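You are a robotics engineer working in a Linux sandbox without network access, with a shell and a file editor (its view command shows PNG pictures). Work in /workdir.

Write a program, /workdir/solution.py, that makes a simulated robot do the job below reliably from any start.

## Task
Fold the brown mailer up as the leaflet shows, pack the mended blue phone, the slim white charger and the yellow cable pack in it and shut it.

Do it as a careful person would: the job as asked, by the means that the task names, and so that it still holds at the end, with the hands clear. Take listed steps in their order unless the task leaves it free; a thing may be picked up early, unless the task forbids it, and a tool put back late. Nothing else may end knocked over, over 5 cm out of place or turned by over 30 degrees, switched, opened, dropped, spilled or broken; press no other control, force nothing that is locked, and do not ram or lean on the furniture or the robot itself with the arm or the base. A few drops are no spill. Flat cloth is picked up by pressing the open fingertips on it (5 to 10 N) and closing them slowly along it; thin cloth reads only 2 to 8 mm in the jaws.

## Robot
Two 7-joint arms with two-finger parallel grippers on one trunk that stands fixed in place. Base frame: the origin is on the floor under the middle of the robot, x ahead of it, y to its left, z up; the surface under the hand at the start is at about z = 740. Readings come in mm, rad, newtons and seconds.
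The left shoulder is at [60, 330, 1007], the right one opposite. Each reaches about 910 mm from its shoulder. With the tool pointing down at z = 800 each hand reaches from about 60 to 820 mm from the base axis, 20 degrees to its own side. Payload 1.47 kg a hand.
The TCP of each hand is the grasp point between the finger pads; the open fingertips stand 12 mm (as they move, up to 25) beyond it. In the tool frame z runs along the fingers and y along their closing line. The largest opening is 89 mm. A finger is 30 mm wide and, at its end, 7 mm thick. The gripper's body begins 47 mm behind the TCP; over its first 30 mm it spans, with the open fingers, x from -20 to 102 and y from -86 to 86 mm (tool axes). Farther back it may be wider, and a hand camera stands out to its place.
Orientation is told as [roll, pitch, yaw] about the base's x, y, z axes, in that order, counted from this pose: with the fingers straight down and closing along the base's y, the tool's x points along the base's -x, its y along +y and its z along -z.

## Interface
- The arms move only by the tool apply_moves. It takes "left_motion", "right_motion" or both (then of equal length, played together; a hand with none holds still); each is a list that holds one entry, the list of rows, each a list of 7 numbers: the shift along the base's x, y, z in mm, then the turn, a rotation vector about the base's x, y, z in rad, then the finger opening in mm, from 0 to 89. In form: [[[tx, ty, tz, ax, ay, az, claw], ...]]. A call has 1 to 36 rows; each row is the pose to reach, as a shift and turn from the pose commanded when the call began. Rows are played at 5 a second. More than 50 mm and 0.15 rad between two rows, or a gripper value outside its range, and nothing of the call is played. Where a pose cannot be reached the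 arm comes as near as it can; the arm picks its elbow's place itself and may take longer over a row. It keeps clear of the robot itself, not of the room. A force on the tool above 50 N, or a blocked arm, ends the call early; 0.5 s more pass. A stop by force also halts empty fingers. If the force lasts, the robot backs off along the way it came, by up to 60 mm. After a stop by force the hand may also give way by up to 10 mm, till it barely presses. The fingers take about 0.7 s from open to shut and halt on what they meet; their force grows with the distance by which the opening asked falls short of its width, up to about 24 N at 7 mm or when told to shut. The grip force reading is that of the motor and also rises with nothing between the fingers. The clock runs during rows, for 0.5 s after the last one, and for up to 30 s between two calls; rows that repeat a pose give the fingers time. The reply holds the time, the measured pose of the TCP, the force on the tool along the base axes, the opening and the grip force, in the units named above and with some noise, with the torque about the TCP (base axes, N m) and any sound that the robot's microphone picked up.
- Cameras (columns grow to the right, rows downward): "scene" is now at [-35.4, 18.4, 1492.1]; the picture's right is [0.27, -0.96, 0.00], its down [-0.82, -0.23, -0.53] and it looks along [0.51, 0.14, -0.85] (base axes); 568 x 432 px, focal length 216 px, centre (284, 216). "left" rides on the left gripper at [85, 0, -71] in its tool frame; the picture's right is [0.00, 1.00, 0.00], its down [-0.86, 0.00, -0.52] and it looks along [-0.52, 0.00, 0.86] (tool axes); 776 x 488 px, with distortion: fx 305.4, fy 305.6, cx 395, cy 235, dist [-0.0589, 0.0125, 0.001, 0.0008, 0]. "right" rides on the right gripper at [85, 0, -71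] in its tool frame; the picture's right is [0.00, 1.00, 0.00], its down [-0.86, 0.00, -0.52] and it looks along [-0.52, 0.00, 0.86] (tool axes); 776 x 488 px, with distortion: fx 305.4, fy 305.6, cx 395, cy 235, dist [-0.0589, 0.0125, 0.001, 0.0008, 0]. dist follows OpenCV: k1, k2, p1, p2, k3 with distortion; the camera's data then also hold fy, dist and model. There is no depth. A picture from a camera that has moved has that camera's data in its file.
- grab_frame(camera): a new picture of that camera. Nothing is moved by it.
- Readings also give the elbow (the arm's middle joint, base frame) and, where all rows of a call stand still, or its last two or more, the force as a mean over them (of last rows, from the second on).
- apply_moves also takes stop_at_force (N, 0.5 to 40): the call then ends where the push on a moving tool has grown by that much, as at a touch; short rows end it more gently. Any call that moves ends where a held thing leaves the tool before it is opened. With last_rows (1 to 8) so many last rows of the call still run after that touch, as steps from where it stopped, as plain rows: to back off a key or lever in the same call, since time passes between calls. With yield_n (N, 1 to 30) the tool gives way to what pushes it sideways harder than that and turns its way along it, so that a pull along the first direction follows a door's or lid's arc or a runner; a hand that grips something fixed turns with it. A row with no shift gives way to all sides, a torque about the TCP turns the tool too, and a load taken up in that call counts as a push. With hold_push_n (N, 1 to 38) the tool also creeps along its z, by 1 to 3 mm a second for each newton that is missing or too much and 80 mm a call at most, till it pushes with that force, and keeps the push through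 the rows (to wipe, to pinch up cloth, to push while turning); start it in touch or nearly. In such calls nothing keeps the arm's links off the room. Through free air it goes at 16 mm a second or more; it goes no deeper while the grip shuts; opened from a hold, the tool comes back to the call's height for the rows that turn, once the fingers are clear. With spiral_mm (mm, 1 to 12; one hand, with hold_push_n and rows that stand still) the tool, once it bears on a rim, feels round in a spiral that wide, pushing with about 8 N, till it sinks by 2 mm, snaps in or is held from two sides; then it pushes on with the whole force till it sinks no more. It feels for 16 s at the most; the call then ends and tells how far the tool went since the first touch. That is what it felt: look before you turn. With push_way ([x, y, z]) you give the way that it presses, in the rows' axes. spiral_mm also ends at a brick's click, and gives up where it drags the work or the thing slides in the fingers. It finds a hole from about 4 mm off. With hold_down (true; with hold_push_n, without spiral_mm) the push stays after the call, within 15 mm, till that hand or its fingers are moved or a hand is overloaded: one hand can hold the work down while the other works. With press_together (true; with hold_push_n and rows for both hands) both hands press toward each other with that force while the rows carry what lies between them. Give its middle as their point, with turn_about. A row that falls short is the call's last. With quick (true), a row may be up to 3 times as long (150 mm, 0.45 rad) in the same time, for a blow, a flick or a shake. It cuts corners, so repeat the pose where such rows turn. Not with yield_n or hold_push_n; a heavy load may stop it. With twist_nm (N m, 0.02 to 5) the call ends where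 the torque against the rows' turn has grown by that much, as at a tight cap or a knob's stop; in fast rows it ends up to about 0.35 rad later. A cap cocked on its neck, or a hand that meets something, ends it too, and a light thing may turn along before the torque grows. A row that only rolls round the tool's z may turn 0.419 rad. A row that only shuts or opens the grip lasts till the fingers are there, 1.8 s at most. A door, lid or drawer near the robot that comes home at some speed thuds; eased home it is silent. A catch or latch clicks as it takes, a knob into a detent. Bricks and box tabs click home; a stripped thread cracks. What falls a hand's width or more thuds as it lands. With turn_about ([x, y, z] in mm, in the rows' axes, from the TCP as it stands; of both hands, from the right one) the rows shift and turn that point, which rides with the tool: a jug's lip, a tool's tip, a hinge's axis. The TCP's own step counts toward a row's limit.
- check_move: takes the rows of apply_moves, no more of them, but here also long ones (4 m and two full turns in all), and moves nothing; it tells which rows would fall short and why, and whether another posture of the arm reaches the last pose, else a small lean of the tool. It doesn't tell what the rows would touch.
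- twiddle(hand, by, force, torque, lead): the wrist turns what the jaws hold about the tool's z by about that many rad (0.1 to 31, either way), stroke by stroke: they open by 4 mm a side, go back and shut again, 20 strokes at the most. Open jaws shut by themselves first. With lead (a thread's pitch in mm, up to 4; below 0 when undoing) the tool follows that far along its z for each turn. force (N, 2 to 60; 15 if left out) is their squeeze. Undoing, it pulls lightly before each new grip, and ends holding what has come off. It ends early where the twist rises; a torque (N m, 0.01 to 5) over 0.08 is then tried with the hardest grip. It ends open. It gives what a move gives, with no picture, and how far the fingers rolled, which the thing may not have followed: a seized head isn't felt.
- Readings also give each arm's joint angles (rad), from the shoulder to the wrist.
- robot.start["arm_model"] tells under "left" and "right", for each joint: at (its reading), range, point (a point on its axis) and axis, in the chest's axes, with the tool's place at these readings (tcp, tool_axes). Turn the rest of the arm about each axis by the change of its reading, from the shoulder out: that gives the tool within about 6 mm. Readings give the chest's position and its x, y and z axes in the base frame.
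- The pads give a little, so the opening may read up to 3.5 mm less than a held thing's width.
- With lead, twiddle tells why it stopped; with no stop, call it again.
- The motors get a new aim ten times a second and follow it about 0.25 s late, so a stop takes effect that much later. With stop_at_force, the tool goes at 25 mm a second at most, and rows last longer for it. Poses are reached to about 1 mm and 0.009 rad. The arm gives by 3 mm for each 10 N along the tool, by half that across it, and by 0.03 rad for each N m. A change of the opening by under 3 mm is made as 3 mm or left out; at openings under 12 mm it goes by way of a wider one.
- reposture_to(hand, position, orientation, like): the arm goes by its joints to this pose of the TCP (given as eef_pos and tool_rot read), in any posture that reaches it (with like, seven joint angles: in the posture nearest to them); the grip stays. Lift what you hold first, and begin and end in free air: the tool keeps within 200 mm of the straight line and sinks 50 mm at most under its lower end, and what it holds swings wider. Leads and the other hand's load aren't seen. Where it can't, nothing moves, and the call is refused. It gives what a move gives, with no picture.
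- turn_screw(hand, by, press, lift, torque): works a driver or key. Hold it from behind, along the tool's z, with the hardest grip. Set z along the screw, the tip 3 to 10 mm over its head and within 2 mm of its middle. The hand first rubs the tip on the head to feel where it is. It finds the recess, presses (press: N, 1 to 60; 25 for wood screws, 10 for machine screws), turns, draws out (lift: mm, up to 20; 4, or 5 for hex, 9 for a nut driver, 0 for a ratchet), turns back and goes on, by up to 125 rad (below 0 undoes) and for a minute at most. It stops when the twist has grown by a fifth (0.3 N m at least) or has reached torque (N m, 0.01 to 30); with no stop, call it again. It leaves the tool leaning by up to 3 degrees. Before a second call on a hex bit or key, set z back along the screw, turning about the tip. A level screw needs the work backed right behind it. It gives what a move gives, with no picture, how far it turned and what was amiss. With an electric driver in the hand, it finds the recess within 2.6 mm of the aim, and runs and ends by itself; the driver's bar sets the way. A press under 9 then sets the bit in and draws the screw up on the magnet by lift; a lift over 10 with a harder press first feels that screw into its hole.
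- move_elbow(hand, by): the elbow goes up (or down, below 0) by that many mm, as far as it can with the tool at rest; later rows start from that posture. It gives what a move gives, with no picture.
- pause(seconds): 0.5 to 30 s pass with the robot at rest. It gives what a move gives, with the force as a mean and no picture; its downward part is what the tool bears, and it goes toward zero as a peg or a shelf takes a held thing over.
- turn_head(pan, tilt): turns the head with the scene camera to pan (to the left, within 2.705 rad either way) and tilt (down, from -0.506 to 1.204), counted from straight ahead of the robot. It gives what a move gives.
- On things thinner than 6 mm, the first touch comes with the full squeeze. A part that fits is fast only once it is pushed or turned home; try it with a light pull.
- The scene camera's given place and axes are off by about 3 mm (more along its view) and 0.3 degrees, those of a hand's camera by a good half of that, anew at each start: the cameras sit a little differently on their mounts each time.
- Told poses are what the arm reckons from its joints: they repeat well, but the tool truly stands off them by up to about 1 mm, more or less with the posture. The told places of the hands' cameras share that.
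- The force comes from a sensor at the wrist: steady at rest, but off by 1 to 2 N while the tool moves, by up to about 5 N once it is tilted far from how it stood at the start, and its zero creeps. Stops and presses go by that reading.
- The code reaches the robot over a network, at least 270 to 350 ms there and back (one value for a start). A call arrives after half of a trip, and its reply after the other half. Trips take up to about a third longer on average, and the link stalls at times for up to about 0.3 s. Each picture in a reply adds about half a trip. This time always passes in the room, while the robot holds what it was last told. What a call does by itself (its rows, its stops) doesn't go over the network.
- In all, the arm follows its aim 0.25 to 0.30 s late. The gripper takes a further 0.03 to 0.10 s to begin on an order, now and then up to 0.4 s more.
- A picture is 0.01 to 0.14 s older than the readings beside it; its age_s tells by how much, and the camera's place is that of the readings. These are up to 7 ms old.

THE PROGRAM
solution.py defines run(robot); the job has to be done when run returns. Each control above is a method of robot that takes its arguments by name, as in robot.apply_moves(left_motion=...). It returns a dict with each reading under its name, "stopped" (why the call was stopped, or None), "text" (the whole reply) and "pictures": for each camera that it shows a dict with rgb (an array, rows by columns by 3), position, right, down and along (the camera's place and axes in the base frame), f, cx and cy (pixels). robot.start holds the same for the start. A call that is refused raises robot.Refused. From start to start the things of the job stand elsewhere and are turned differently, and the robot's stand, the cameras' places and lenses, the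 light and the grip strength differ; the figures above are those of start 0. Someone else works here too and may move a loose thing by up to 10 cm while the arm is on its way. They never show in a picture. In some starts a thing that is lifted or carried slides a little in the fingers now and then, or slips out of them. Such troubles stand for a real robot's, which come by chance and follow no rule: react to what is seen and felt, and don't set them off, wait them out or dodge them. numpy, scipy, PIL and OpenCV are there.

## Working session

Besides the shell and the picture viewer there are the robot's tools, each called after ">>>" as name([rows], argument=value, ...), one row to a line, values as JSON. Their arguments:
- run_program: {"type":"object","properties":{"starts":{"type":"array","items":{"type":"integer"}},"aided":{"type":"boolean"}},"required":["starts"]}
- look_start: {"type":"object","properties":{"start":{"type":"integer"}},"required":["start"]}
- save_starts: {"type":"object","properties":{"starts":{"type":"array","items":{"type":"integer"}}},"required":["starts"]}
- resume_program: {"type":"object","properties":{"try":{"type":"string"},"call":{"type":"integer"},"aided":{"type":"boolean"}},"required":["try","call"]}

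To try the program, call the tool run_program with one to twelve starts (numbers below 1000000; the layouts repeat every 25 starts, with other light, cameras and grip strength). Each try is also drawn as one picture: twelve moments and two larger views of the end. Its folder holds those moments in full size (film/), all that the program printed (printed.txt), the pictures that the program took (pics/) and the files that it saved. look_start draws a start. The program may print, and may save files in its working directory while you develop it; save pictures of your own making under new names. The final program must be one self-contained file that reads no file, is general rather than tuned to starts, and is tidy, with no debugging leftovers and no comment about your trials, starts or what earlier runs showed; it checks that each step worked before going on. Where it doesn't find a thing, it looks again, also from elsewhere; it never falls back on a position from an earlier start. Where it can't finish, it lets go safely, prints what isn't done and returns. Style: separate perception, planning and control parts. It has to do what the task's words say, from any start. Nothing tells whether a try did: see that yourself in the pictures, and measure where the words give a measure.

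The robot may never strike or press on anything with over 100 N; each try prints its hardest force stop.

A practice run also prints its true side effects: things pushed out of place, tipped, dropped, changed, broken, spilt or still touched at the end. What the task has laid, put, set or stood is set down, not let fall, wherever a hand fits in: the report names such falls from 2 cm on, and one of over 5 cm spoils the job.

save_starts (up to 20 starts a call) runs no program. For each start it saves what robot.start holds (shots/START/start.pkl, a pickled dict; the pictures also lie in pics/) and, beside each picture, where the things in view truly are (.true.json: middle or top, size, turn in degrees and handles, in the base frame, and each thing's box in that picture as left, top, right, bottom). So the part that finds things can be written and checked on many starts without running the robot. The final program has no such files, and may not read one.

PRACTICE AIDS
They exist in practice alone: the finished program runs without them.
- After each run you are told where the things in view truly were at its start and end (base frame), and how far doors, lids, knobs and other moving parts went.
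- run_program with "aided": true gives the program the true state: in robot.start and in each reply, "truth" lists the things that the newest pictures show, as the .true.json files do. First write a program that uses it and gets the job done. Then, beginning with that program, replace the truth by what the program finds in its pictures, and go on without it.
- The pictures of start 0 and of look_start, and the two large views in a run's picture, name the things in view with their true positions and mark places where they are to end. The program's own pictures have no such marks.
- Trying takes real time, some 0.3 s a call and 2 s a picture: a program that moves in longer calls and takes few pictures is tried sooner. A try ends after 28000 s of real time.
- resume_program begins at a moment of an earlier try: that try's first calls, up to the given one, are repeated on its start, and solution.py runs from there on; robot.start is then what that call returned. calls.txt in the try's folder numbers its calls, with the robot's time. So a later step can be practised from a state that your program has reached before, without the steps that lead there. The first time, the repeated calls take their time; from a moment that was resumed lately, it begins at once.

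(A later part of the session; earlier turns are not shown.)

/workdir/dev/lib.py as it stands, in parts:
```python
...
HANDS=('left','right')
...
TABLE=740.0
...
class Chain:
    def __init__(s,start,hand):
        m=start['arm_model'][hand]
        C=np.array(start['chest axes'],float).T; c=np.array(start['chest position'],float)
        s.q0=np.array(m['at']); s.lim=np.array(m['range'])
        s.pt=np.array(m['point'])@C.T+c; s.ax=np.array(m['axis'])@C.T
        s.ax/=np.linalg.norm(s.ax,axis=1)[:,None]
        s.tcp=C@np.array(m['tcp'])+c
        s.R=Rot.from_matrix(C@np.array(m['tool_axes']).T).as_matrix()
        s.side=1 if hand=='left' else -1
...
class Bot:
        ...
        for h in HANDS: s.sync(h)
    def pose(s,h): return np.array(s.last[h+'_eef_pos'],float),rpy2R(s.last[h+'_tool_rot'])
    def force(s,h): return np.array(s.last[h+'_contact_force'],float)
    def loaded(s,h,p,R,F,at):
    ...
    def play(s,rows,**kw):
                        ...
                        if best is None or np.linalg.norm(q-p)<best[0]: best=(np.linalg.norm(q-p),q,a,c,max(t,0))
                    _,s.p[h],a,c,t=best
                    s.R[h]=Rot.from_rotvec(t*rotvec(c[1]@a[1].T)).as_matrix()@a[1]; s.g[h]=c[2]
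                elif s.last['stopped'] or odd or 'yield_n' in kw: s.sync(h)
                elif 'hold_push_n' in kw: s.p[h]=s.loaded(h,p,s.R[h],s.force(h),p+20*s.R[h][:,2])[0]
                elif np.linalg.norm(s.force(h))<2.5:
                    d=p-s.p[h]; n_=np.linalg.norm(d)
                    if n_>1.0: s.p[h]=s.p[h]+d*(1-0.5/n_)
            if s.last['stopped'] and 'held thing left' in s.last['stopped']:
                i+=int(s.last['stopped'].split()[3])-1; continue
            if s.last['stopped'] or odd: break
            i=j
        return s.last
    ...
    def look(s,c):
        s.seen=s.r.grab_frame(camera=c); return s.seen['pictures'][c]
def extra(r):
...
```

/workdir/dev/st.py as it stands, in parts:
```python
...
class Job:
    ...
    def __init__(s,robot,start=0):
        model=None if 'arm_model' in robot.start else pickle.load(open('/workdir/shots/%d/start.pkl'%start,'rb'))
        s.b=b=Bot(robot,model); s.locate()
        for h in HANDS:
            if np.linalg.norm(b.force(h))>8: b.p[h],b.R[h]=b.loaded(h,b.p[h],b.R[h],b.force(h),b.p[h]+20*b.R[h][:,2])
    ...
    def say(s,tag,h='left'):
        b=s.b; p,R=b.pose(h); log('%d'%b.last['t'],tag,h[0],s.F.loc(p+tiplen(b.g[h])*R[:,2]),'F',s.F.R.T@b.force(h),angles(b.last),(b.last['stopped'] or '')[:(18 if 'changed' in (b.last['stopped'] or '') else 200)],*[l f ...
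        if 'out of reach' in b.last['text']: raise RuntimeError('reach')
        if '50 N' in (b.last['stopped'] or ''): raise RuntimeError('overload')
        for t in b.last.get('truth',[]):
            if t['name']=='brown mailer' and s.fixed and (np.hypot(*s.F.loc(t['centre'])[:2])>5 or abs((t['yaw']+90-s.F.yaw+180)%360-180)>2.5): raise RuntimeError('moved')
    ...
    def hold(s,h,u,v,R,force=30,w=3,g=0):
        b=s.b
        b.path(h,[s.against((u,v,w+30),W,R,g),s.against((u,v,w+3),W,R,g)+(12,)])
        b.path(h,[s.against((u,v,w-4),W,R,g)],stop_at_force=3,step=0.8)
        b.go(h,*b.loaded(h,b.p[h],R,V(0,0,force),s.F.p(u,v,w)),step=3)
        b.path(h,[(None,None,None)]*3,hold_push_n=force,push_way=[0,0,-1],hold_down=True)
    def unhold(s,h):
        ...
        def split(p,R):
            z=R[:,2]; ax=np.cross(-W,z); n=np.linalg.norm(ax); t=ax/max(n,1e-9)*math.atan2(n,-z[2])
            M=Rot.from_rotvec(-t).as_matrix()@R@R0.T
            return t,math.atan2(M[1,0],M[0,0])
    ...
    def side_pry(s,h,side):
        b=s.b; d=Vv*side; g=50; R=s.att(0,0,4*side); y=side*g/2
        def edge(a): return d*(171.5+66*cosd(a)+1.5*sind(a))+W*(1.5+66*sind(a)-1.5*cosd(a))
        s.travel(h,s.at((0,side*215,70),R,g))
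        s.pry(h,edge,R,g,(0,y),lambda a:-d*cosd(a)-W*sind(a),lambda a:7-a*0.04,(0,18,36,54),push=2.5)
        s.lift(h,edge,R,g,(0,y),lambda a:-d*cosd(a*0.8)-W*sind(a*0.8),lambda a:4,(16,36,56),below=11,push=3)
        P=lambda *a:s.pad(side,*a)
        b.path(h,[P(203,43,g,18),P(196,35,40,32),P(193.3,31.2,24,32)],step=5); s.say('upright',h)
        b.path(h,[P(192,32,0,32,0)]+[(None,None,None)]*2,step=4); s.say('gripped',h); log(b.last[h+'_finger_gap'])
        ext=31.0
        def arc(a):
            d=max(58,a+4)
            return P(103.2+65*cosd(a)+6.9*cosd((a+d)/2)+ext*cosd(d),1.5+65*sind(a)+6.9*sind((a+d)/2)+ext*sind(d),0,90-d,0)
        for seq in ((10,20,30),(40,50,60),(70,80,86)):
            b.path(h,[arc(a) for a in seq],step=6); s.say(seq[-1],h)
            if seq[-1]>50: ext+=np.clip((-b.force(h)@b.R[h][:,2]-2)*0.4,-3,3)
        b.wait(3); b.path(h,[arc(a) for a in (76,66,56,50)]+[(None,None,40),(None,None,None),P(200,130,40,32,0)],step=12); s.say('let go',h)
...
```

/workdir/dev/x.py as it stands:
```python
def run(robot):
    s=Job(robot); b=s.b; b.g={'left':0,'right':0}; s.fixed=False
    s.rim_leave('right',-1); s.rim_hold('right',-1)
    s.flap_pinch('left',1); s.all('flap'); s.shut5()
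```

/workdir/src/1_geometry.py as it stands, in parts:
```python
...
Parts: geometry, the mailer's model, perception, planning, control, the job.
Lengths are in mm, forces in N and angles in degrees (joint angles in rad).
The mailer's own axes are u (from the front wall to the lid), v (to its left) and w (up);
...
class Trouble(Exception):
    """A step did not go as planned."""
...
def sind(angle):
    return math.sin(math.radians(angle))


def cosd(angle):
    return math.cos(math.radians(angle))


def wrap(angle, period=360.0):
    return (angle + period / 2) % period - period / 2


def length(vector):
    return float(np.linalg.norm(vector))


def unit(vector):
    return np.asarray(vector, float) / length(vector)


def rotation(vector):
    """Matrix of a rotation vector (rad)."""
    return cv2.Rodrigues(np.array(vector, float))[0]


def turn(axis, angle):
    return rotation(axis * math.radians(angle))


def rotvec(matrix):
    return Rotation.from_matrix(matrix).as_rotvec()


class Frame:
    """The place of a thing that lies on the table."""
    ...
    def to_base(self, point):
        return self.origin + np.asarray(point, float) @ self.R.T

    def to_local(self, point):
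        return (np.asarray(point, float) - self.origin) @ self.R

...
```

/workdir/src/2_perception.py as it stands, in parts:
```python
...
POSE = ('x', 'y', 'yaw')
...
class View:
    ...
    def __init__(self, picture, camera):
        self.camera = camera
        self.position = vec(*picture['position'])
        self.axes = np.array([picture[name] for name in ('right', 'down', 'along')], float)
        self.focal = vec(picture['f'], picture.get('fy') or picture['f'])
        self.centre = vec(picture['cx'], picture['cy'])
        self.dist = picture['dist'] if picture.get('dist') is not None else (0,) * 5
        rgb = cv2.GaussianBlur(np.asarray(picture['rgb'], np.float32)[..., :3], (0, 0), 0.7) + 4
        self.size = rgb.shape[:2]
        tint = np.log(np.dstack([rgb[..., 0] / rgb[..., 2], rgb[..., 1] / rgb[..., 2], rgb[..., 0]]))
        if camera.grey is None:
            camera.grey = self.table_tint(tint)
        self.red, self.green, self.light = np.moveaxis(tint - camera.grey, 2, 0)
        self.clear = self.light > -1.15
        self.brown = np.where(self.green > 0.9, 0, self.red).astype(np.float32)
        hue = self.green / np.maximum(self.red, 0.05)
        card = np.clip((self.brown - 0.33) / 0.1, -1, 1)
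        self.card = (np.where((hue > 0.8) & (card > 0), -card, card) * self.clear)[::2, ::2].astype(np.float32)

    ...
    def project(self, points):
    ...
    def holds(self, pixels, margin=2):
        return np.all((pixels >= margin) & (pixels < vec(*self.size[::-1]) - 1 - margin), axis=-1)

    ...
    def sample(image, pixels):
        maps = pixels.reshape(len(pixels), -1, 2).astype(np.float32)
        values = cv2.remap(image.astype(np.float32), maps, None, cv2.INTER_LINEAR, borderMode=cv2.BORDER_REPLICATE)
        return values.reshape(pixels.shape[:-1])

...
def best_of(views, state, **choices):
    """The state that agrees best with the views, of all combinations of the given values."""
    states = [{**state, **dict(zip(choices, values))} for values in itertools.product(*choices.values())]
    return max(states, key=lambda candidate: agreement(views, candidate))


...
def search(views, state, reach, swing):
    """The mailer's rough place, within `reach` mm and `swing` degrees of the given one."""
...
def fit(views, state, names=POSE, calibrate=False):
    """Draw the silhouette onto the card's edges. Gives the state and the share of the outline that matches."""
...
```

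```bash
cd /workdir; python3 - <<'E'
p='src/2_perception.py'; s=open(p).read()
s=s.replace("rgb[..., 1] / rgb[..., 2], rgb[..., 0]]))","rgb[..., 1] / rgb[..., 2], rgb.max(axis=2)]))")
s+='''

def measure(views, state, folds):
    """The mailer's place, even if it has been moved, and the folds named, each with the angles it may have."""
    results = []
    for start in (state, None):
        start = start or search(views, results[0][0] if results[0][1] > 0.5 else state, 100, 20)
        for name, angles in folds.items():
            start = best_of(views, start, **{name: angles})
        results.append(fit(views, start, POSE + tuple(folds)))
    return results[1] if results[1][1] > results[0][1] + 0.05 else results[0]


class Item(NamedTuple):
    name: str
    colour: str
    width: float
    length: float
    place: tuple            # u, v and w of its underside in the mailer
    yaw: float              # of the tool that sets it down, in the mailer's axes


ITEMS = (Item('charger', 'white', 50, 60, (0, -27, 3), 0),
         Item('cable pack', 'yellow', 40, 90, (4, 37, 3), 0),
         Item('phone', 'blue', 54, 120, (-12, 0, 20), -90))


def colour_map(view, colour, points):
    """Where the view shows this colour, at a grid of points 2 mm apart."""
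    pixels = view.project(points.reshape(-1, 3)).reshape(*points.shape[:2], 2)
    red, green, light = (view.sample(image, pixels) for image in (view.red, view.green, view.light))
    if colour == 'blue':
        shown = (red < -0.65) & (light > -1.5)
    elif colour == 'yellow':
        shown = (green > 0.9) & (light > -0.8)
    else:
        levels = np.uint8(np.clip(128 + 100 * np.where(light > -1.15, light, 0), 0, 255))
        around = (cv2.medianBlur(levels, 71) - 128.0) / 100
        shown = (light > np.maximum(around + 0.13, -0.25)) & (abs(red) < 0.25)
    return np.float32(shown & view.holds(pixels))


def find_item(view, item, near, reach, height):
    """The item's place (its length along the frame's x) within `reach` of a point, or None."""
    steps = np.arange(-reach - 80, reach + 81, 2.0)
    x, y = np.meshgrid(near[0] + steps, near[1] + steps)
    shown = colour_map(view, item.colour, np.dstack([x, y, np.full_like(x, TABLE + height)]))
    dx, dy = np.meshgrid(*[np.arange(-80, 81, 2.0)] * 2)

    def match(yaw):
        along, across = dx * cosd(yaw) + dy * sind(yaw), dy * cosd(yaw) - dx * sind(yaw)
        out = np.maximum(abs(along) - item.length / 2, abs(across) - item.width / 2)
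        inside, ring = np.clip(0.5 - out / 4, 0, 1), np.clip(1.5 - abs(out - 7) / 3, 0, 1)
        scores = cv2.matchTemplate(shown, np.float32(inside / inside.sum() - ring / ring.sum()), cv2.TM_CCORR)
        _, score, _, (column, row) = cv2.minMaxLoc(scores)
        return score, x[row + 40, column + 40], y[row + 40, column + 40], yaw

    rough = max(match(yaw) for yaw in range(-90, 90, 10))[3]
    score, *place = max(match(rough + step) for step in np.arange(-7.5, 8, 1.5))
    return Frame(*place) if score > (0.25 if item.colour == 'blue' else 0.55) else None
'''
open(p,'w').write(s)
E
cat > src/3_planning.py <<'E'


# ======================================================================== planning

class Aim(NamedTuple):
    """A pose of the TCP with an opening. None keeps a value; `step` is the longest row on the way there."""
    p: np.ndarray = None
    R: np.ndarray = None
    gap: float = None
    step: float = None

    def by(self, step):
        return self._replace(step=step)

    def moved(self, shift):
        return self._replace(p=self.p + shift)


STILL = Aim()


def paced(aims, step):
    return [aim if aim.step else aim.by(step) for aim in aims]


def finger_length(gap):
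    """How far the fingertips stand beyond the TCP."""
    return float(np.interp(gap, [0, 10, 20, 30, 45, 60, 75, 89], [24.3, 24.8, 25, 24.8, 23.5, 21, 17.2, 12]))


class Arm:
    """Kinematics and give of one arm."""

    def __init__(self, start, side):
        model = start['arm_model'][HANDS[side]]
        axes, chest = np.array(start['chest axes'], float), vec(*start['chest position'])
        self.side, self.zero, self.limits = side, np.array(model['at']), np.array(model['range'])
        self.points = np.array(model['point']) @ axes + chest
        self.axes = np.array([unit(axis) for axis in np.array(model['axis']) @ axes])
        self.tcp = np.array(model['tcp']) @ axes + chest
        self.R = Rotation.from_matrix((np.array(model['tool_axes']) @ axes).T).as_matrix()
        self.shoulder = self.points[0]

    def forward(self, joints):
        """The tool's pose and the Jacobian."""
        R, shift, points, axes = np.eye(3), np.zeros(3), [], []
        for point, axis, angle in zip(self.points, self.axes, joints - self.zero):
            points.append(R @ point + shift)
            axes.append(R @ axis)
            joint = rotation(axis * angle)
            R, shift = R @ joint, shift + R @ (point - joint @ point)
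        p = R @ self.tcp + shift
        return p, R @ self.R, np.vstack([np.cross(axes, p - np.array(points)).T, np.array(axes).T])

    def solve(self, aim, joints):
        """Joint angles for a pose, from nearby ones, and what is missing (mm)."""
        scale = vec(300, 300, 300, 1, 1, 1)
        for _ in range(60):
            p, R, jacobian = self.forward(joints)
            error, jacobian = np.append(aim.p - p, rotvec(aim.R @ R.T)) / scale, jacobian / scale[:, None]
            if abs(error).max() < 1e-3:
                break
            change = jacobian.T @ np.linalg.solve(jacobian @ jacobian.T + 1e-3 * np.eye(6), error)
            joints = joints + change * min(1, 0.4 / abs(change).max())
            joints[:6] = np.clip(joints[:6], self.limits[:6, 0] + 0.05, self.limits[:6, 1] - 0.05)
        return joints, 300 * length(error)

    def posture(self, aims):
        """Elbow-up joint angles for the first pose, from which the others are reached far from any limit."""
        wrist = aims[-1].p - 247 * aims[-1].R[:, 2] - self.shoulder
        options = []
        for swivel in (0, 0.35, -0.35, 0.7, -0.7):
            joints = vec(swivel - self.side * math.atan2(wrist[1], wrist[0]), 0.3, -swivel, 1.7, 0, 1.3, 0)
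            _, R, jacobian = self.forward(joints)
            joints[6] = rotvec(aims[-1].R @ R.T) @ jacobian[3:, 6]
            cost = 0.5 * abs(swivel)
            for index, aim in enumerate(reversed(aims)):
                joints, missing = self.solve(aim, joints)
                if index == 0:
                    joints[6] = wrap(joints[6], 2 * math.pi)
                cost += missing + 10 * np.maximum(abs(joints[::2]) - 2.75, 0).sum() + 3 * max(0.4 - joints[5], 0)
            options.append((cost, list(np.clip(joints, *self.limits.T))))
        return min(options)[1]

    def preloaded(self, joints, aim, force, point):
        """The pose to command, for the tool to stand at `aim` while `force` acts on it at `point`."""
        jacobian, z = self.forward(joints)[2], aim.R[:, 2]
        load = np.append(force, np.cross(point - aim.p, force))
        give = jacobian @ (vec(0.7, 0.9, 1.15, 1.1, 1.0, 1.35, 2) * 1e-6 * (load @ jacobian))
        give += np.append(0.18 * force + 0.11 * z * (z @ force), 0.027e-3 * load[3:])
        return aim._replace(p=aim.p - give[:3], R=rotation(-give[3:]) @ aim.R)


class Hold(NamedTuple):
    """Where and how shut fingers pin the mailer down, in its own axes."""
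    side: int
    attitude: tuple
    via: tuple
    spot: tuple
    force: float


HOLD_UNDER_LID = Hold(RIGHT, (0, -15, -42), ((-35, -120, 110),), (-35, -55, CARD), 30)
HOLD_FAR_SIDE = Hold(RIGHT, (0, 0, -20), ((0, -200, 80),), (0, -200, CARD), 30)
HOLD_MIDDLE = Hold(RIGHT, (0, 0, -30), ((5, -60, 130), (12, 0, 60)), (12, 0, CARD), 30)
HOLD_NEAR_SIDE = Hold(RIGHT, (0, 0, -30), ((12, -150, 80),), (12, -135, CARD), 35)
HOLD_FLOOR = {side: Hold(side, (-90 * side, 0, 10 * side), ((-2, 60 * side, 110),), (-2, 42 * side, CARD), 30)
              for side in HANDS}
HOLD_RIM = {side: Hold(side, (-90 * side, 0, 20 * side), ((-35, 132 * side, 120),), (-30, 112 * side, 60), 25)
            for side in HANDS}


class Stroke(NamedTuple):
    """Shifts from the present pose, made while pushing with a force along a way."""
    shifts: list
    way: np.ndarray
    force: float


class EdgeRun(NamedTuple):
    """A finger's run with the free edge of a panel: the fingertip's pose at the edge, and the strokes from there."""
    start: Aim
    outward: np.ndarray
    strokes: list


def outer_face(crease, outward, angle, radius):
    """A point on the outer face of a panel that is folded up from the table."""
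    return (crease + outward * (radius * cosd(angle) + CARD / 2 * sind(angle))
            + W * (radius * sind(angle) + CARD / 2 * (1 - cosd(angle))))


def lid_point(angle, radius, inward, v=0.0):
    """A point `radius` along the lid and `inward` off it, with the lid folded down by `angle` from upright."""
    return vec(62.5 - radius * sind(angle) - inward * cosd(angle), v,
               66.5 + radius * cosd(angle) - inward * sind(angle))


class Plan:
    """Poses and paths for a mailer at a given place."""

    def __init__(self, frame):
        self.frame = frame

    # ---- single poses

    def attitude(self, yaw, lean_u=0.0, lean_v=0.0):
        """The tool turned by `yaw` from the mailer's axes, with its top leaning toward +u and +v."""
        return self.frame.R @ rotation(np.radians([-lean_v, lean_u, 0])) @ turn(W, yaw) @ DOWN

    def tip(self, point, R, gap=0.0, x=0.0, y=0.0):
        """The place (x, y) of the fingertips' plane at a point."""
        return Aim(self.frame.to_base(point) - R @ vec(x, y, finger_length(gap)), R, gap)

    def corner(self, point, normal, R):
        """The corner of the shut fingertips that first meets a face with this normal, at a point."""
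        x, y, _ = np.sign(self.frame.R @ normal @ R)
        return self.tip(point, R, 0, -15 * x, -7 * y)

    def resting(self, point, R):
        """The shut fingertips over a point, with their lowest corner at its height."""
        return self.tip(vec(*point) + W * (15 * abs(R[2, 0]) + 7 * abs(R[2, 1])), R)

    def behind(self, crease, outward, angle, span, radius, R, gap=0.0, pad=None):
        """A finger that leans on a raised panel from outside: its back, or the place `pad` across its pad."""
        local = self.frame.R.T @ R
        finger = np.sign(local[:, 1] @ outward)
        if pad is None:
            profile = [(-finger * 7, 0), (-finger * 7.01, -8.4), (-finger * 13, -8.5), (-finger * 13, -40)]
        else:
            profile = [(finger * gap / 2, 0), (finger * gap / 2, -38)]
        points = np.array([local @ vec(0, y, z) for y, z in profile])
        ahead, above = (points - points[0]) @ outward, (points - points[0]) @ W
        height, top = (outer_face(crease, outward, angle, r) - crease for r in (radius, span))
        needs = [(height[2] + up - CARD / 2) / math.tan(math.radians(angle)) + CARD / 2 / sind(angle) - out
                 for out, up in zip(ahead, above) if height[2] + up <= top[2]]
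        if angle < 100:
            needs.append(top @ outward - np.interp(top[2] - height[2], np.maximum.accumulate(above), ahead))
        return self.tip(crease + outward * max(needs) + W * height[2], R, gap, pad or 0, profile[0][0])

    def lookout(self, arm, yaw, u=-30.0, v=180.0):
        """High beside the mailer, clear of it and of the other hand, with the camera on it."""
        tip = self.frame.to_base((u, arm.side * v, 260))
        tip[0] = max(tip[0], 330)
        return overhead(arm, tip, self.frame.yaw + yaw)

    def hold(self, hold):
        """The way to a hold, and the pose in which the fingers should touch."""
        R = self.attitude(*hold.attitude)
        touch = self.resting(hold.spot, R)
        return [self.tip(point, R) for point in hold.via] + [touch.moved(W * 25)], touch

    def edge_run(self, edge, way, force, stops, pace, R, gap, finger):
        strokes = [Stroke([np.zeros(3)] * 8, self.frame.R @ unit(way(stops[0])), force(stops[0]))]
        for a, b in zip(stops, stops[1:]):
            angles = np.linspace(a, b, max(3, int(length(edge(b) - edge(a)) / pace)) + 1)[1:]
            strokes.append(Stroke([self.frame.R @ (edge(angle) - edge(a)) for angle in angles],
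                                  self.frame.R @ unit(way((a + b) / 2)), force(a)))
        return EdgeRun(self.tip(edge(stops[0]), R, gap, *finger), -unit(strokes[0].way * (1, 1, 0)), strokes)

    def drag(self, grip, goal):
        """The way of a hand that takes the mailer along to another place."""
        start, way = self.frame, []
        count = math.ceil(max(length(goal.origin - start.origin) / 10, abs(goal.yaw - start.yaw) / 2.5, 1))
        for k in np.arange(1, count + 1) / count:
            frame = Frame(*(start.origin + k * (goal.origin - start.origin))[:2],
                          start.yaw + k * (goal.yaw - start.yaw))
            way.append(Aim(frame.to_base(start.to_local(grip.p)), frame.R @ start.R.T @ grip.R))
        return way

    # ---- back wall: the left hand lifts it by the front edge of the left wing

    def back_wall_runs(self, angle):
        """Two runs: up from the table, and from the angle to which it falls back."""
        def edge(a):
            return outer_face(vec(FLOOR_U, 103, 0), U, a, 173.5 - min(a, 22) * 0.06)
        return (self.edge_run(edge, lambda a: vec(-cosd(a), -0.33, -sind(a)), lambda a: 7 - min(a, 25) * 0.06,
                              (0, 12, 24, 35, 46), 3.5, self.attitude(289, 3.8, 1.3), 80, (-15, 40)),
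                self.edge_run(edge, lambda a: vec(-cosd(a * 0.8), -0.2, -sind(a * 0.8)), lambda a: 5 - a * 0.04,
                              np.linspace(angle, 47, 4), 4, self.attitude(272, 7), 80, (-15, 40)))

    def back_wall_over(self):
        R = self.attitude(272, 7)

        def pad(angle):
            return self.behind(vec(FLOOR_U, 103, 0), U, angle, 173, 158, R, 80, -15)
        return (paced(map(pad, range(56, 121, 8)), 10) + paced(map(pad, range(110, 44, -8)), 25)
                + [self.tip((150, 170, 200), R, 80)])

    def back_wall_crease(self, angle):
        """The way that bends the back wall far over, and the way back."""
        R = self.attitude(270, 10)

        def back(v, angle, span, radius):
            return self.behind(vec(FLOOR_U, v, 0), U, angle, span, radius, R)
        first = back(120, angle - 10, 171, 150)
        down = [back(120, 126, 171, 150), back(70, 126, 240, 115), back(20, 125, 240, 75), back(-30, 125, 240, 52)]
        there = [first.moved(self.frame.R @ vec(0, 70, 70)), first.moved(self.frame.R @ vec(0, 60, 0)), first.by(20)]
        there += paced([back(120, a, 171, 150) for a in np.arange(angle, 126, 8)] + down, 13)
        there += [back(-30, a, 240, 52).by(2.5) for a in (131, 137)]
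        away = [back(-30, a, 240, 52).by(4) for a in (138, 126)] + down[-2::-1]
        away += [back(120, a, 171, 150) for a in range(117, 68, -8)] + [self.tip((125, 200, 170), R)]
        return there, paced(away, 25)

    def flap_grip(self, angle):
        """The way to take the upright lid by its top, and the grip."""
        R, u = self.attitude(270, 3), FLOOR_U + 215 * cosd(angle) - 3
        way = [self.tip((u, 170, 265), R, 80), self.tip((u, 0, 265), R, 80), self.tip((u, 0, 225), R, 80).by(20)]
        return way, self.tip((u, 0, 215), R)

    # ---- front wall

    def front_wall_runs(self, angle):
        R = self.attitude(270, -6)

        def edge(a):
            return outer_face(vec(-FLOOR_U, 65, 0), -U, a, WALL)
        return (self.edge_run(edge, lambda a: vec(cosd(a), 0, -sind(a)), lambda a: 9,
                              (0, 15, 30, 45), 2.5, R, 60, (0, -30)),
                self.edge_run(edge, lambda a: vec(cosd(a * 0.8), 0, -sind(a * 0.8)), lambda a: 7,
                              np.linspace(angle, 54, 3), 2.5, R, 60, (0, -30)))

    def front_wall_over(self):
        R = self.attitude(270, -6)

        def pad(angle):
            return self.behind(vec(-FLOOR_U, 65, 0), -U, angle, WALL, 52, R, 60, 0)
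        return (paced(map(pad, range(62, 111, 8)), 5) + paced(map(pad, range(100, 39, -15)), 15)
                + [self.tip((-115, 65, 85), R, 60).by(15)])

    def front_wall_crease(self, angle):
        R = self.attitude(270, -5)

        def back(a):
            return self.behind(vec(-FLOOR_U, -40, 0), -U, a, WALL, 52, R)
        there = [self.tip((-135, 80, 110), R), self.tip((-135, -40, 75), R), back(angle - 17).by(20)]
        there += paced(map(back, np.linspace(angle - 5, 131, 8)), 6) + [back(137).by(2.5)]
        away = paced(map(back, range(140, 69, -10)), 10) + [self.tip((-100, -40, 110), R).by(15)]
        return there, away + [self.tip((-100, 130, 110), R)]

    # ---- ears

    def ear(self, side, end):
        """The way that bends an ear (end -1 in front, +1 at the back) far in, and the way back."""
        R = self.attitude(0, 0, 50 * side)

        def tip(u, v, w=25):
            return self.tip((end * u, side * v, w), R, 0, 0, -side * 7)
        there = [tip(118, 190, 45), tip(118, 140)]
        there += [tip(u, v).by(7) for u, v in ((78, 146), (60, 142), (44, 134), (28, 115), (16, 101), (16, 84), (26, 68))]
        away = [tip(u, v).by(12) for u, v in ((24, 70), (16, 84), (16, 125))]
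        return [tip(16, 215, 90)] + there + [tip(31, 63).by(3)], away + [tip(16, 185, 45)]

    def walls_upright(self, side):
        """The way that pushes the front and the back wall upright."""
        R = self.attitude(0, 0, 50 * side)
        spots = ((-115, 170, 70, 45), (-115, 88, 52, 45), (-95, 88, 52, 45), (-75, 88, 52, 5), (-100, 88, 52, 8),
                 (-100, 175, 100, 45), (135, 175, 130, 45), (135, 118, 130, 45), (105, 118, 130, 45),
                 (66, 118, 130, 6), (105, 118, 130, 8), (115, 180, 130, 45), (0, 200, 130, 45))
        return [self.tip((u, side * v, w), R).by(step) for u, v, w, step in spots]

    # ---- side walls

    def pad(self, side, v, w, gap, lean, outer=False):
        """The jaws across a side wall, with their middle or the tip of the outer pad at (v, w)."""
        return self.tip((0, side * v, w), self.attitude(0, 0, lean * side), gap, 0, outer * side * gap / 2)

    def side_runs(self, side, angle):
        R, outward = self.attitude(0, 0, 4 * side), side * V

        def edge(a):
            return outer_face(171.5 * outward, outward, a, 66)
        return (self.edge_run(edge, lambda a: -outward * cosd(a) - W * sind(a), lambda a: 7 - a * 0.04,
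                              (0, 18, 36, 54), 2.5, R, 50, (0, side * 25)),
                self.edge_run(edge, lambda a: -outward * cosd(a * 0.8) - W * sind(a * 0.8), lambda a: 4,
                              np.linspace(angle, 56, 3), 3, R, 50, (0, side * 25)))

    def side_grip(self, side):
        """From the lifted edge to a grip on the inner wall."""
        way = [self.pad(side, *spot, outer=True) for spot in ((203, 43, 50, 18), (194, 37, 40, 33), (189, 33.5, 24, 36))]
        return paced(way, 5) + [self.pad(side, 187.6, 34.4, 0, 36).by(4), STILL, STILL]

    def side_raised(self, side, angle, depth):
        """The grip, `depth` along the inner wall, with the outer wall raised to an angle."""
        inner = max(54, angle + 4)
        parts = ((WALL, angle), (RIM_WIDTH, (angle + inner) / 2), (depth, inner))
        return self.pad(side, FLOOR_V + sum(r * cosd(a) for r, a in parts),
                        CARD / 2 + sum(r * sind(a) for r, a in parts), 0, 90 - inner)

    def side_top(self, side):
        """The way that lays the inner wall over the rim, the poses that press it there, and the way back."""
        there = [self.pad(side, 230, 130, 0, 30), self.pad(side, 200, 60, 0, 30)]
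        there += [self.pad(side, 109 + 80 * cosd(a), 1.5 + 80 * sind(a), 0, 30).by(8) for a in (42, 55, 68, 80, 90)]
        there += [self.pad(side, 98, 81, 0, 12).by(3), self.pad(side, 97, 76, 0, 0).by(3)]
        presses = [(self.pad(side, 97, 72, 0, 0), 12), (self.pad(side, 96, 68, 0, 0), 24)]
        away = [self.pad(side, v, w, 0, lean).by(step) for v, w, lean, step in
                ((97, 78, 0, 4), (100, 95, 10, 15), (115, 130, 30, 15), (210, 130, 35, 15))]
        return there, presses, away

    def side_roll(self, side):
        """The outer pad pushes the outer wall up, while the inner pad rolls the inner wall down into the box."""
        def wall(angle, radius, gap, lean):
            _, v, w = outer_face(FLOOR_V * V, V, angle, radius)
            return self.pad(side, v, w, gap, lean, outer=True)
        roll = ((45, 56, 45, 48), (55, 56, 45, 43), (66, 56, 45, 37), (78, 56, 45, 30), (88, 56, 45, 22),
                (89, 55, 45, 5), (90, 40, 42, 0), (90, 25, 36, 0), (90, 13, 33, 0), (90, 17, 26, 0),
                (90, 21, 20, 0), (90, 25, 13, 0))
        way = [self.pad(side, 210, 90, 45, 45, outer=True).by(15), wall(35, 56, 45, 50).by(15)]
        return way + [wall(*spot).by(5) for spot in roll] + [self.astride(side, 29, 0)] + [STILL] * 3

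    def astride(self, side, w, gap):
        """The jaws astride a finished side wall."""
        return self.pad(side, 99.8, w, gap, 0)

    # ---- packing

    def into_box(self, item, lift):
        """The way from beside the mailer to over the item's place, with the fingertips `lift` over its underside."""
        (u, v, w), R = item.place, self.attitude(item.yaw)
        spots = ((u - 25, -200, 92, 45), (u - 25, v, 92, 30), (u - 8, v, 76, 15), (u, v, w + 22, 15))
        return [self.tip((a, b, c + lift), R, item.width)._replace(gap=None, step=step) for a, b, c, step in spots]

    # ---- lid

    def wing(self, side):
        """The way that bends a wing far in, and the way back. The lid gives a little under the push."""
        R = self.attitude(0, 0, 55 * side)

        def on(angle, lid):
            point = lid_point(lid, 58, 43 * sind(angle) - CARD / 2 * cosd(angle),
                              side * (LID_V + 43 * cosd(angle) + CARD / 2 * sind(angle)))
            return self.corner(point, vec(1 if angle <= 90 else -1, side, 0), R)

        def free(inward, v):
            return self.corner(lid_point(0, 58, inward, side * v), vec(1, side, 0), R)
        there = [free(-25, 215), free(-25, 135), on(0, 0).by(8)]
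        there += paced([on(20, 6), on(40, 9), on(60, 7), on(80, 3), free(55, 95),
                        on(110, -3), on(130, -8), on(145, -11), on(155, -12)], 5)
        return there, paced([on(140, -6), on(120, 0), on(95, 0), free(60, 130)], 10) + [free(60, 190).by(30)]

    def flap_pinch(self, lid, angle, gap=0.0, back=0.0):
        """The jaws on the tuck flap, from the upper left."""
        R = self.frame.R @ turn(V, -lid - angle) @ turn(U, -45) @ turn(W, 270) @ DOWN
        aim = self.tip(lid_point(lid, LID + 36 * cosd(angle), 36 * sind(angle), 35), R, 3)
        return aim.moved(-R[:, 2] * back)._replace(gap=gap)

    def lid_shut(self, start):
        """Open jaws astride lid and flap: the way until the flap is behind the front wall, and the rest of it."""
        def jaws(lid, radius, lean, gap):
            middle = lid_point(lid, radius, -CARD / 2) - vec(cosd(lean), 0, sind(lean)) * gap / 2
            return self.tip(middle, self.attitude(270, -lean), gap)

        def on_both(lid, flap, along, radius):
            front = lid_point(lid, LID + along * cosd(flap) + CARD / 2 * sind(flap),
                              along * sind(flap) - CARD / 2 * cosd(flap))
            span = lid_point(lid, radius, -CARD / 2) - front
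            return jaws(lid, radius, math.degrees(math.atan2(span[2], span[0])), length(span))
        first = jaws(start - 6, 97 + start / 10, -20, 86)
        way = [first.moved(W * 80), first.by(15)]
        way += [jaws(lid, 95, -20, 86).by(6) for lid in np.linspace(min(start + 5, 53), 53, 6)]
        way += [jaws(53, 92, -20, 66), STILL]
        way += [on_both(*spot).by(3) for spot in ((53, 52, 44, 90), (53, 70, 44, 85), (53, 88, 44, 80),
                                                  (53, 104, 43, 75), (54, 118, 42, 72), (59, 118, 41, 72),
                                                  (64, 114, 39, 72), (69, 109, 35, 72))]
        last = jaws(86, 74, 8, 72)
        return (way + [jaws(70, 72, 8, 72).by(3), STILL],
                [jaws(78, 74, 8, 72).by(3), last.by(3), last.moved(W * 45).by(15)])

    def over_lid(self, w):
        return self.tip((-42, 0, w), self.attitude(270))


def overhead(arm, tip, yaw, gap=0.0):
    """The fingertips at a point, the tool pointing down or, if that is too far, leaning toward its shoulder."""
    away = (tip - arm.shoulder) * (1, 1, 0)
    lean = math.asin(np.clip((length(away) - 590) / 250, 0, 0.6))
    R = rotation(np.cross(unit(away), W) * lean) @ turn(W, yaw) @ DOWN
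    return Aim(tip - R[:, 2] * finger_length(gap), R, gap)


def around_item(item, place, height):
    """Open jaws across an item, with the tips of the shut ones at a height over the table."""
    R = turn(W, wrap(place.yaw + 90, 180) - 90) @ DOWN
    if wrap(place.yaw + 90, 180) - 90 > -20:
        R = turn(W, 180) @ R
    return Aim(place.to_base((0, 0, height + finger_length(item.width))), R, item.width + 22)
E
cat > src/4_control.py <<'E'


# ======================================================================== control

class Hands:
    """Moves the two hands, and keeps track of the poses commanded."""

    def __init__(self, robot):
        self.robot, self.reply, self.clicked = robot, robot.start, False
        self.arms = {side: Arm(robot.start, side) for side in HANDS}
        self.aims = {side: self.pose(side)._replace(gap=min(89.0, self.gap(side))) for side in HANDS}

    # ---- readings

    def reading(self, side, name):
        return np.array(self.reply[f'{HANDS[side]}_{name}'], float)

    def pose(self, side):
        R = Rotation.from_euler('xyz', self.reading(side, 'tool_rot')).as_matrix() @ DOWN
        return Aim(self.reading(side, 'eef_pos'), R)

    def force(self, side):
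        return self.reading(side, 'contact_force')

    def gap(self, side):
        return float(self.reading(side, 'finger_gap'))

    def picture(self, camera):
        return self.robot.grab_frame(camera=camera)['pictures'][camera]

    def wait(self, seconds):
        self.reply = self.robot.pause(seconds=seconds)

    def preloaded(self, side, aim, force, point=None):
        point = aim.p + 22 * aim.R[:, 2] if point is None else point
        return self.arms[side].preloaded(self.reading(side, 'joint angles'), aim, force, point)

    # ---- rows

    def rows(self, side, way):
        last, rows = self.aims[side], []
        for aim in way:
            p, R, gap = (old if new is None else new for new, old in zip(aim[:3], last))
            spin = rotvec(R @ last.R.T)
            count = max(1, math.ceil(max(length(p - last.p) / (aim.step or 45), length(spin) / 0.14)))
            rows += [Aim(last.p + k * (p - last.p), rotation(k * spin) @ last.R, last.gap + k * (gap - last.gap))
                     for k in np.arange(1, count + 1) / count]
            last = rows[-1]
        return rows

    def move(self, side, way, **options):
        """Go through the aims. Gives True if a touch that was asked for ended the move."""
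        rows = self.rows(side, way)
        while rows:
            start, part = self.aims[side], rows[:36]
            part = part[:1] + list(itertools.takewhile(lambda row: length(rotvec(row.R @ start.R.T)) < 2.9, part[1:]))
            motion = [[*map(float, row.p - start.p), *map(float, rotvec(row.R @ start.R.T)),
                       float(np.clip(row.gap, 0, 89))] for row in part]
            self.reply = self.robot.apply_moves(**{f'{HANDS[side]}_motion': [motion]}, **options)
            text, stopped = self.reply['text'], self.reply['stopped'] or ''
            self.clicked |= 'click' in text
            self.aims[side] = self.commanded(side, [start] + part, stopped, options)
            if 'as was asked' in stopped:
                return True
            if 'held thing left' in stopped:
                rows = self.rows(side, rows[int(stopped.split()[3]):])
            elif stopped or 'out of reach' in text or 'leant on' in text:
                self.aims[side] = self.pose(side)._replace(gap=self.aims[side].gap)
                raise Trouble(f'the {HANDS[side]} hand did not get there: {stopped or "out of reach"}')
            else:
                rows = rows[len(part):]
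        return False

    def commanded(self, side, rows, stopped, options):
        """The pose that stands commanded after a call with these rows."""
        now = self.pose(side)
        if "row's line" in stopped:
            nearest = []
            for a, b in zip(rows, rows[1:]):
                line = b.p - a.p
                k = np.clip((now.p - a.p) @ line / max(line @ line, 1e-9), -20 if a is rows[0] else 0, 1)
                nearest.append(Aim(a.p + k * line, rotation(max(k, 0) * rotvec(b.R @ a.R.T)) @ a.R, b.gap))
            return min(nearest, key=lambda aim: length(aim.p - now.p))
        last = rows[-1]
        if stopped:
            return now._replace(gap=last.gap)
        if 'hold_push_n' in options:
            return last._replace(p=self.preloaded(side, last._replace(p=now.p), self.force(side)).p)
        drift = now.p - last.p
        if length(self.force(side)) < 2.5 and length(drift) > 1:
            return last.moved(drift - 0.5 * unit(drift))
        return last

    def shift(self, side, shift, step=45):
        self.move(side, [self.aims[side].moved(shift).by(step)])

    def set_gap(self, side, gap):
        self.move(side, [Aim(gap=gap), STILL, STILL])

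    def reposture(self, side, aims):
        """Go to the first pose by the joints, into a posture that suits the others."""
        aim = aims[0]
        orientation = Rotation.from_matrix(aim.R @ DOWN.T).as_euler('xyz')
        try:
            self.reply = self.robot.reposture_to(
                hand=HANDS[side], position=list(map(float, aim.p)), orientation=list(map(float, orientation)),
                like=list(map(float, self.arms[side].posture(aims))))
        except self.robot.Refused:
            self.move(side, [Aim(aim.p, aim.R)])
        arrived = length(self.pose(side).p - aim.p) < 3
        self.aims[side] = (Aim(aim.p, aim.R) if arrived else self.pose(side))._replace(gap=self.aims[side].gap)

    # ---- moves in touch

    def touch(self, side, aim, below, force=3.0):
        """Feel down for a surface that should be met at `aim`. Gives how much higher it was met."""
        way = [aim.moved(W * 3).by(4), aim.moved(-W * below).by(0.8)]
        if not self.move(side, way, stop_at_force=force):
            raise Trouble(f'the {HANDS[side]} hand felt nothing under it')
        return self.pose(side).p[2] - aim.p[2]

    def push(self, side, force, way, rows, **options):
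        self.move(side, [STILL] * rows, hold_push_n=force, push_way=list(map(float, way)), **options)

    def pin(self, side, aim, force):
        """Press down at a pose and keep pressing."""
        if self.touch(side, aim, 6) > 7:
            raise Trouble(f'something is in the way of the {HANDS[side]} hand')
        self.move(side, [self.preloaded(side, self.aims[side], W * force).by(3)])
        self.push(side, force, -W, 3, hold_down=True)

    def unpin(self, side):
        p = self.pose(side).p
        self.move(side, [Aim(p, step=4), Aim(p + W * 12, step=6)])

    def follow(self, side, strokes):
        """Carry an edge along by friction, pushing on it all the way."""
        for stroke in strokes:
            start = self.aims[side]
            self.move(side, [start.moved(shift) for shift in stroke.shifts],
                      hold_push_n=float(stroke.force), push_way=list(map(float, stroke.way)))
            if (self.aims[side].p - start.p - stroke.shifts[-1]) @ stroke.way > (24 if stroke is strokes[0] else 16):
                raise Trouble('the edge slipped off the finger')

    def pry(self, side, run):
        """Lift an edge that lies on the table, and let it fall back."""
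        beside = run.start.moved(run.outward * 10)
        self.move(side, [beside.moved(W * 60), beside.moved(W * 15)])
        if self.touch(side, beside, 5) > 5:
            raise Trouble('something lies beside the edge')
        self.shift(side, -W * 2.5)
        near = run.start.moved(run.outward * 3 + W * (self.pose(side).p[2] - run.start.p[2]))
        loaded = self.preloaded(side, near, run.outward * run.strokes[0].force + W * 1.5)
        self.move(side, [near.moved(W * min(loaded.p[2] - near.p[2], -0.5)).by(2)])
        self.follow(side, run.strokes)
        self.shift(side, run.outward * 25 + W * 8, 8)

    def lift(self, side, run):
        """Lift an edge that stands off the table."""
        low = run.start.moved(-W * 10.5)
        self.move(side, [low.moved(run.outward * 12 + W * 40), low.moved(run.outward * 12).by(20),
                         low.moved(run.outward * 2).by(4)])
        self.follow(side, run.strokes)
E
grep -h "held thing left" -r runs/*/log.txt runs/*/calls.txt runs/*/printed.txt | head -3 | cut -c1-330; grep -h "as much as" -r runs/*/calls.txt runs/*/printed.txt | head -2 | cut -c1-300; sed -n 1,6p runs/062_start0/calls.txt | cut -c1-200; grep -E "rest|let go|top|free|ear |held" runs/045_start0/log.txt runs/050_start0/log.txt -h | cut -c1-220
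```

```text
383 (90, 28, 35, 0) r [  1.1 -87.3  31.7] F [0.7 1.2 1.9] fw=88.0 bw=87.8 lfe=90.4 rfe=90.0 lbe=89.3 rbe=90.0 row=90.3 rwt=99.1 riw=44.9 rlw=1.3 @484,292,741 y3 t0 stopped in row 3 (right hand): the held thing left the tool; the commanded pose is now the measured one
506 pushed l [ 3.4 96.5 21.8] F [-0.3 -1.5  3.3] fw=87.9 bw=87.6 lfe=89.2 rfe=89.3 lbe=89.1 low=86.0 lwt=9.8 liw=122.9 row=86.9 rwt=68.5 riw=75.5 @481,178,741 y-24 t0 stopped in row 3 (left hand): the held thing left the tool; the commanded pose is now the measured one
0 0.0 [559.9, 4.7, 764.5] [560.0, 4.7, 764.5] [-0.2, 0.2, 0.1] stopped in row 8 (right hand): the force on the tool changed by as much as was asked; the commanded pose now lies on the row's line, as far along as the tool got
10 10.0 [560.0, 5.2, 764.9] [560.1, 5.3, 764.9] [-0.2, 0.1, 0.1] stopped in row 8 (right hand): the force on the tool changed by as much as was asked; the commanded pose now lies on the row's line, as far along as the tool got
1 0.2 s grab_frame
2 6.1 s apply_moves
3 9.9 s apply_moves
4 12.0 s apply_moves
5 14.8 s apply_moves
6 17.2 s apply_moves
23 table l [202.5 107.    3.5] F [-1.4 -0.   1.2]  @423,274,741 y-18 t0 stopped in row 9 (
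41 free l [160.3 110.5 131.4] F [-1.  -0.4 -0.2] bw=9.0 lid=-1.8 llw=1.2 @423,274,741 y-17 t0 
64 rest l [120.2 159.9 189. ] F [-0.4 -0.6 -0.2] bw=50.2 lid=0.8 llw=1.3 @423,275,741 y-17 t0 
103 held l [ 26.1 -29.8  26.3] F [ 2.5 -0.5 10.5] bw=147.9 lbe=-27.8 rbe=-27.8 riw=0.8 lid=0.8 @423,275,741 y-17 t0 
142 table l [-107.2   64.5    3.7] F [-0.1  0.5  1. ] bw=84.9 lbe=-12.5 rbe=-12.5 lid=0.8 @482,291,741 y4 t0 stopped in row 5 (
155 free l [-95.   64.2  56.4] F [-0.4  0.4 -0.1] fw=16.7 bw=84.9 lbe=-12.5 rbe=-12.5 lid=0.8 @482,291,741 y3 t0 
172 rest l [-124.7   65.5   84.1] F [-0.9 -0.   0. ] fw=52.2 bw=84.9 lbe=-12.5 rbe=-12.4 lid=0.8 @483,292,741 y3 t0 
207 held l [-23.9 -39.8  28.3] F [-5.1  0.6  8.8] fw=147.4 bw=83.8 lfe=-26.4 rfe=-26.4 rbe=-12.4 rwt=0.9 lid=0.8 @483,291,741 y3 t0 
228 ear l [-31.6  68.   19.1] F [-0.3  1.   0.2] fw=80.8 lfe=154.6 rfe=-11.7 lbe=-12.4 rbe=-12.4 rwt=1.0 @483,291,741 y3 t0 
233 held l [-31.6  68.   18.9] F [-0.4  1.   0.1] fw=80.8 lfe=154.6 rfe=-11.7 lbe=-12.4 rbe=-12.4 rwt=1.0 @483,291,741 y3 t0 
236 ear in l [-16.8 190.2  39.2] F [-0.8  1.1 -0.8] lfe=90.5 rfe=-11.7 lbe=-12.4 rbe=-12.4 rwt=1.0 @483,291,741 y3 t0 
243 ear l [30.9 67.2 19.6] F [-1.7  2.1  0.3] bw=79.7 lfe=90.5 rfe=-11.7 lbe=153.8 rbe=-12.4 rwt=1.0 llw=1.1 @483,291,741 y3 t0 
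248 held l [30.7 67.1 19.7] F [-1.9  1.6  0.6] bw=79.7 lfe=90.5 rfe=-11.7 lbe=153.6 rbe=-12.4 rwt=1.0 llw=1.1 @483,291,741 y3 t0 
251 ear in l [ 15.3 189.3  39.5] F [-0.9  0.6  0.3] lfe=90.5 rfe=-11.7 lbe=89.4 rbe=-12.4 rwt=1.0 @483,291,741 y3 t0 
278 ear r [-30.  -67.2  19.8] F [3.6 1.8 0.6] fw=80.5 bw=79.7 lfe=90.5 rfe=153.0 lbe=89.4 rbe=-12.3 rwt=1.0 @483,291,741 y3 t0 
283 held r [-30.2 -66.5  19.1] F [3.2 1.1 0.5] fw=80.5 bw=79.7 lfe=90.5 rfe=154.1 lbe=89.4 rbe=-12.3 rwt=1.0 @483,291,741 y3 t0 
286 ear in r [ -15.7 -188.6   39.1] F [3.  1.7 0.2] fw=80.2 bw=79.7 lfe=90.5 rfe=89.7 lbe=89.4 rbe=-12.3 rwt=1.0 @483,291,741 y3 t0 
294 ear r [ 31.2 -67.1  19.5] F [1.9 2.  0.3] fw=80.2 bw=79.8 lfe=90.5 rfe=89.7 lbe=89.4 rbe=152.9 rwt=1.0 @483,291,741 y3 t0 
299 held r [ 31.3 -67.2  19.5] F [2.1 1.8 0.4] fw=80.2 bw=79.7 lfe=90.5 rfe=89.7 lbe=89.4 rbe=152.9 rwt=1.0 @483,291,741 y3 t0 
302 ear in r [  15.3 -189.3   39.7] F [2.4 2.3 0.1] fw=80.2 bw=79.7 lfe=90.5 rfe=89.7 lbe=89.3 rbe=89.6 rwt=1.0 @483,291,741 y3 t0 
324 table r [   0.3 -223.     2.4] F [ 0.2  0.3 -0.2] fw=88.1 bw=88.0 lfe=90.5 rfe=89.7 lbe=89.3 rwt=0.9 lid=1.0 @484,291,741 y3 t0 stopped in row 7 (
338 free r [  -0.2 -206.8   63.3] F [-0.2  0.3 -0.2] fw=88.1 bw=87.9 lfe=90.4 rfe=89.7 lbe=89.3 rbe=89.5 rwt=8.1 riw=9.0 rlw=1.3 @484,292,741 y3 t0 
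365 let go r [   0.4 -136.2   90.2] F [0.2 0.1 0. ] fw=88.0 bw=87.6 lfe=90.4 rfe=89.6 lbe=89.3 rbe=89.5 row=51.6 rwt=17.6 riw=12.2 rlw=1.3 @483,292,741 y3 t0 stopped in row 7 (left hand): the force on the tool passed its
322 table r [  -0.6 -222.7    2.3] F [0.  0.3 0.1] fw=88.1 bw=88.0 lfe=90.5 rfe=89.7 lbe=89.3 rwt=0.9 lid=1.0 @483,291,741 y3 t0 stopped in row 7 (
336 free r [  -0.1 -206.4   63.4] F [ 0.4  0.1 -0.1] fw=88.1 bw=88.0 lfe=90.4 rfe=89.7 lbe=89.3 rbe=89.5 rwt=6.7 riw=9.8 rlw=1.3 @484,292,741 y3 t0 
366 let go r [   1.  -200.1  130.3] F [1.9 1.2 0.2] fw=88.1 bw=87.5 lfe=90.4 lbe=89.3 low=0.8 rwt=7.2 riw=7.5 lid=0.9 llw=0.9 rlw=1.3 @484,291,741 y3 t0 
384 top r [   0.1 -209.3  130.4] F [2.2 1.4 0.2] fw=88.0 bw=87.5 lfe=90.4 lbe=89.3 rwt=51.8 riw=11.4 lid=0.9 llw=0.9 rlw=1.3 @484,291,741 y3 t0 
464 table l [ -0.3 222.9   2.9] F [-0.2 -0.1  0.2] fw=87.9 bw=87.9 rfe=89.5 lbe=89.2 row=89.6 rwt=81.6 riw=97.7 lid=0.8 @481,175,741 y-24 t0 stopped in row 6 (
478 free l [ -0.4 205.1  61.7] F [-0.8 -0.2  0.2] fw=88.0 bw=87.9 rfe=89.5 lbe=89.2 lwt=14.3 liw=5.8 row=89.6 rwt=81.6 riw=97.7 llw=0.9 @481,174,741 y-24 t0 
507 let go l [  0.2 199.9 130.2] F [-0.8 -0.2  0.2] fw=88.1 bw=88.0 rfe=89.5 lwt=12.6 liw=3.6 row=89.6 rwt=81.6 riw=97.7 lid=0.8 llw=0.8 rlw=1.1 @481,175,741 y-24 t0 
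524 top l [  0.8 209.5 130.3] F [-0.9 -0.1  0.5] fw=88.1 bw=88.1 rfe=89.5 lwt=53.4 liw=6.7 row=89.6 rwt=81.6 riw=97.7 lid=0.8 llw=0.8 rlw=1.1 @481,175,741 y-24 t0 
```

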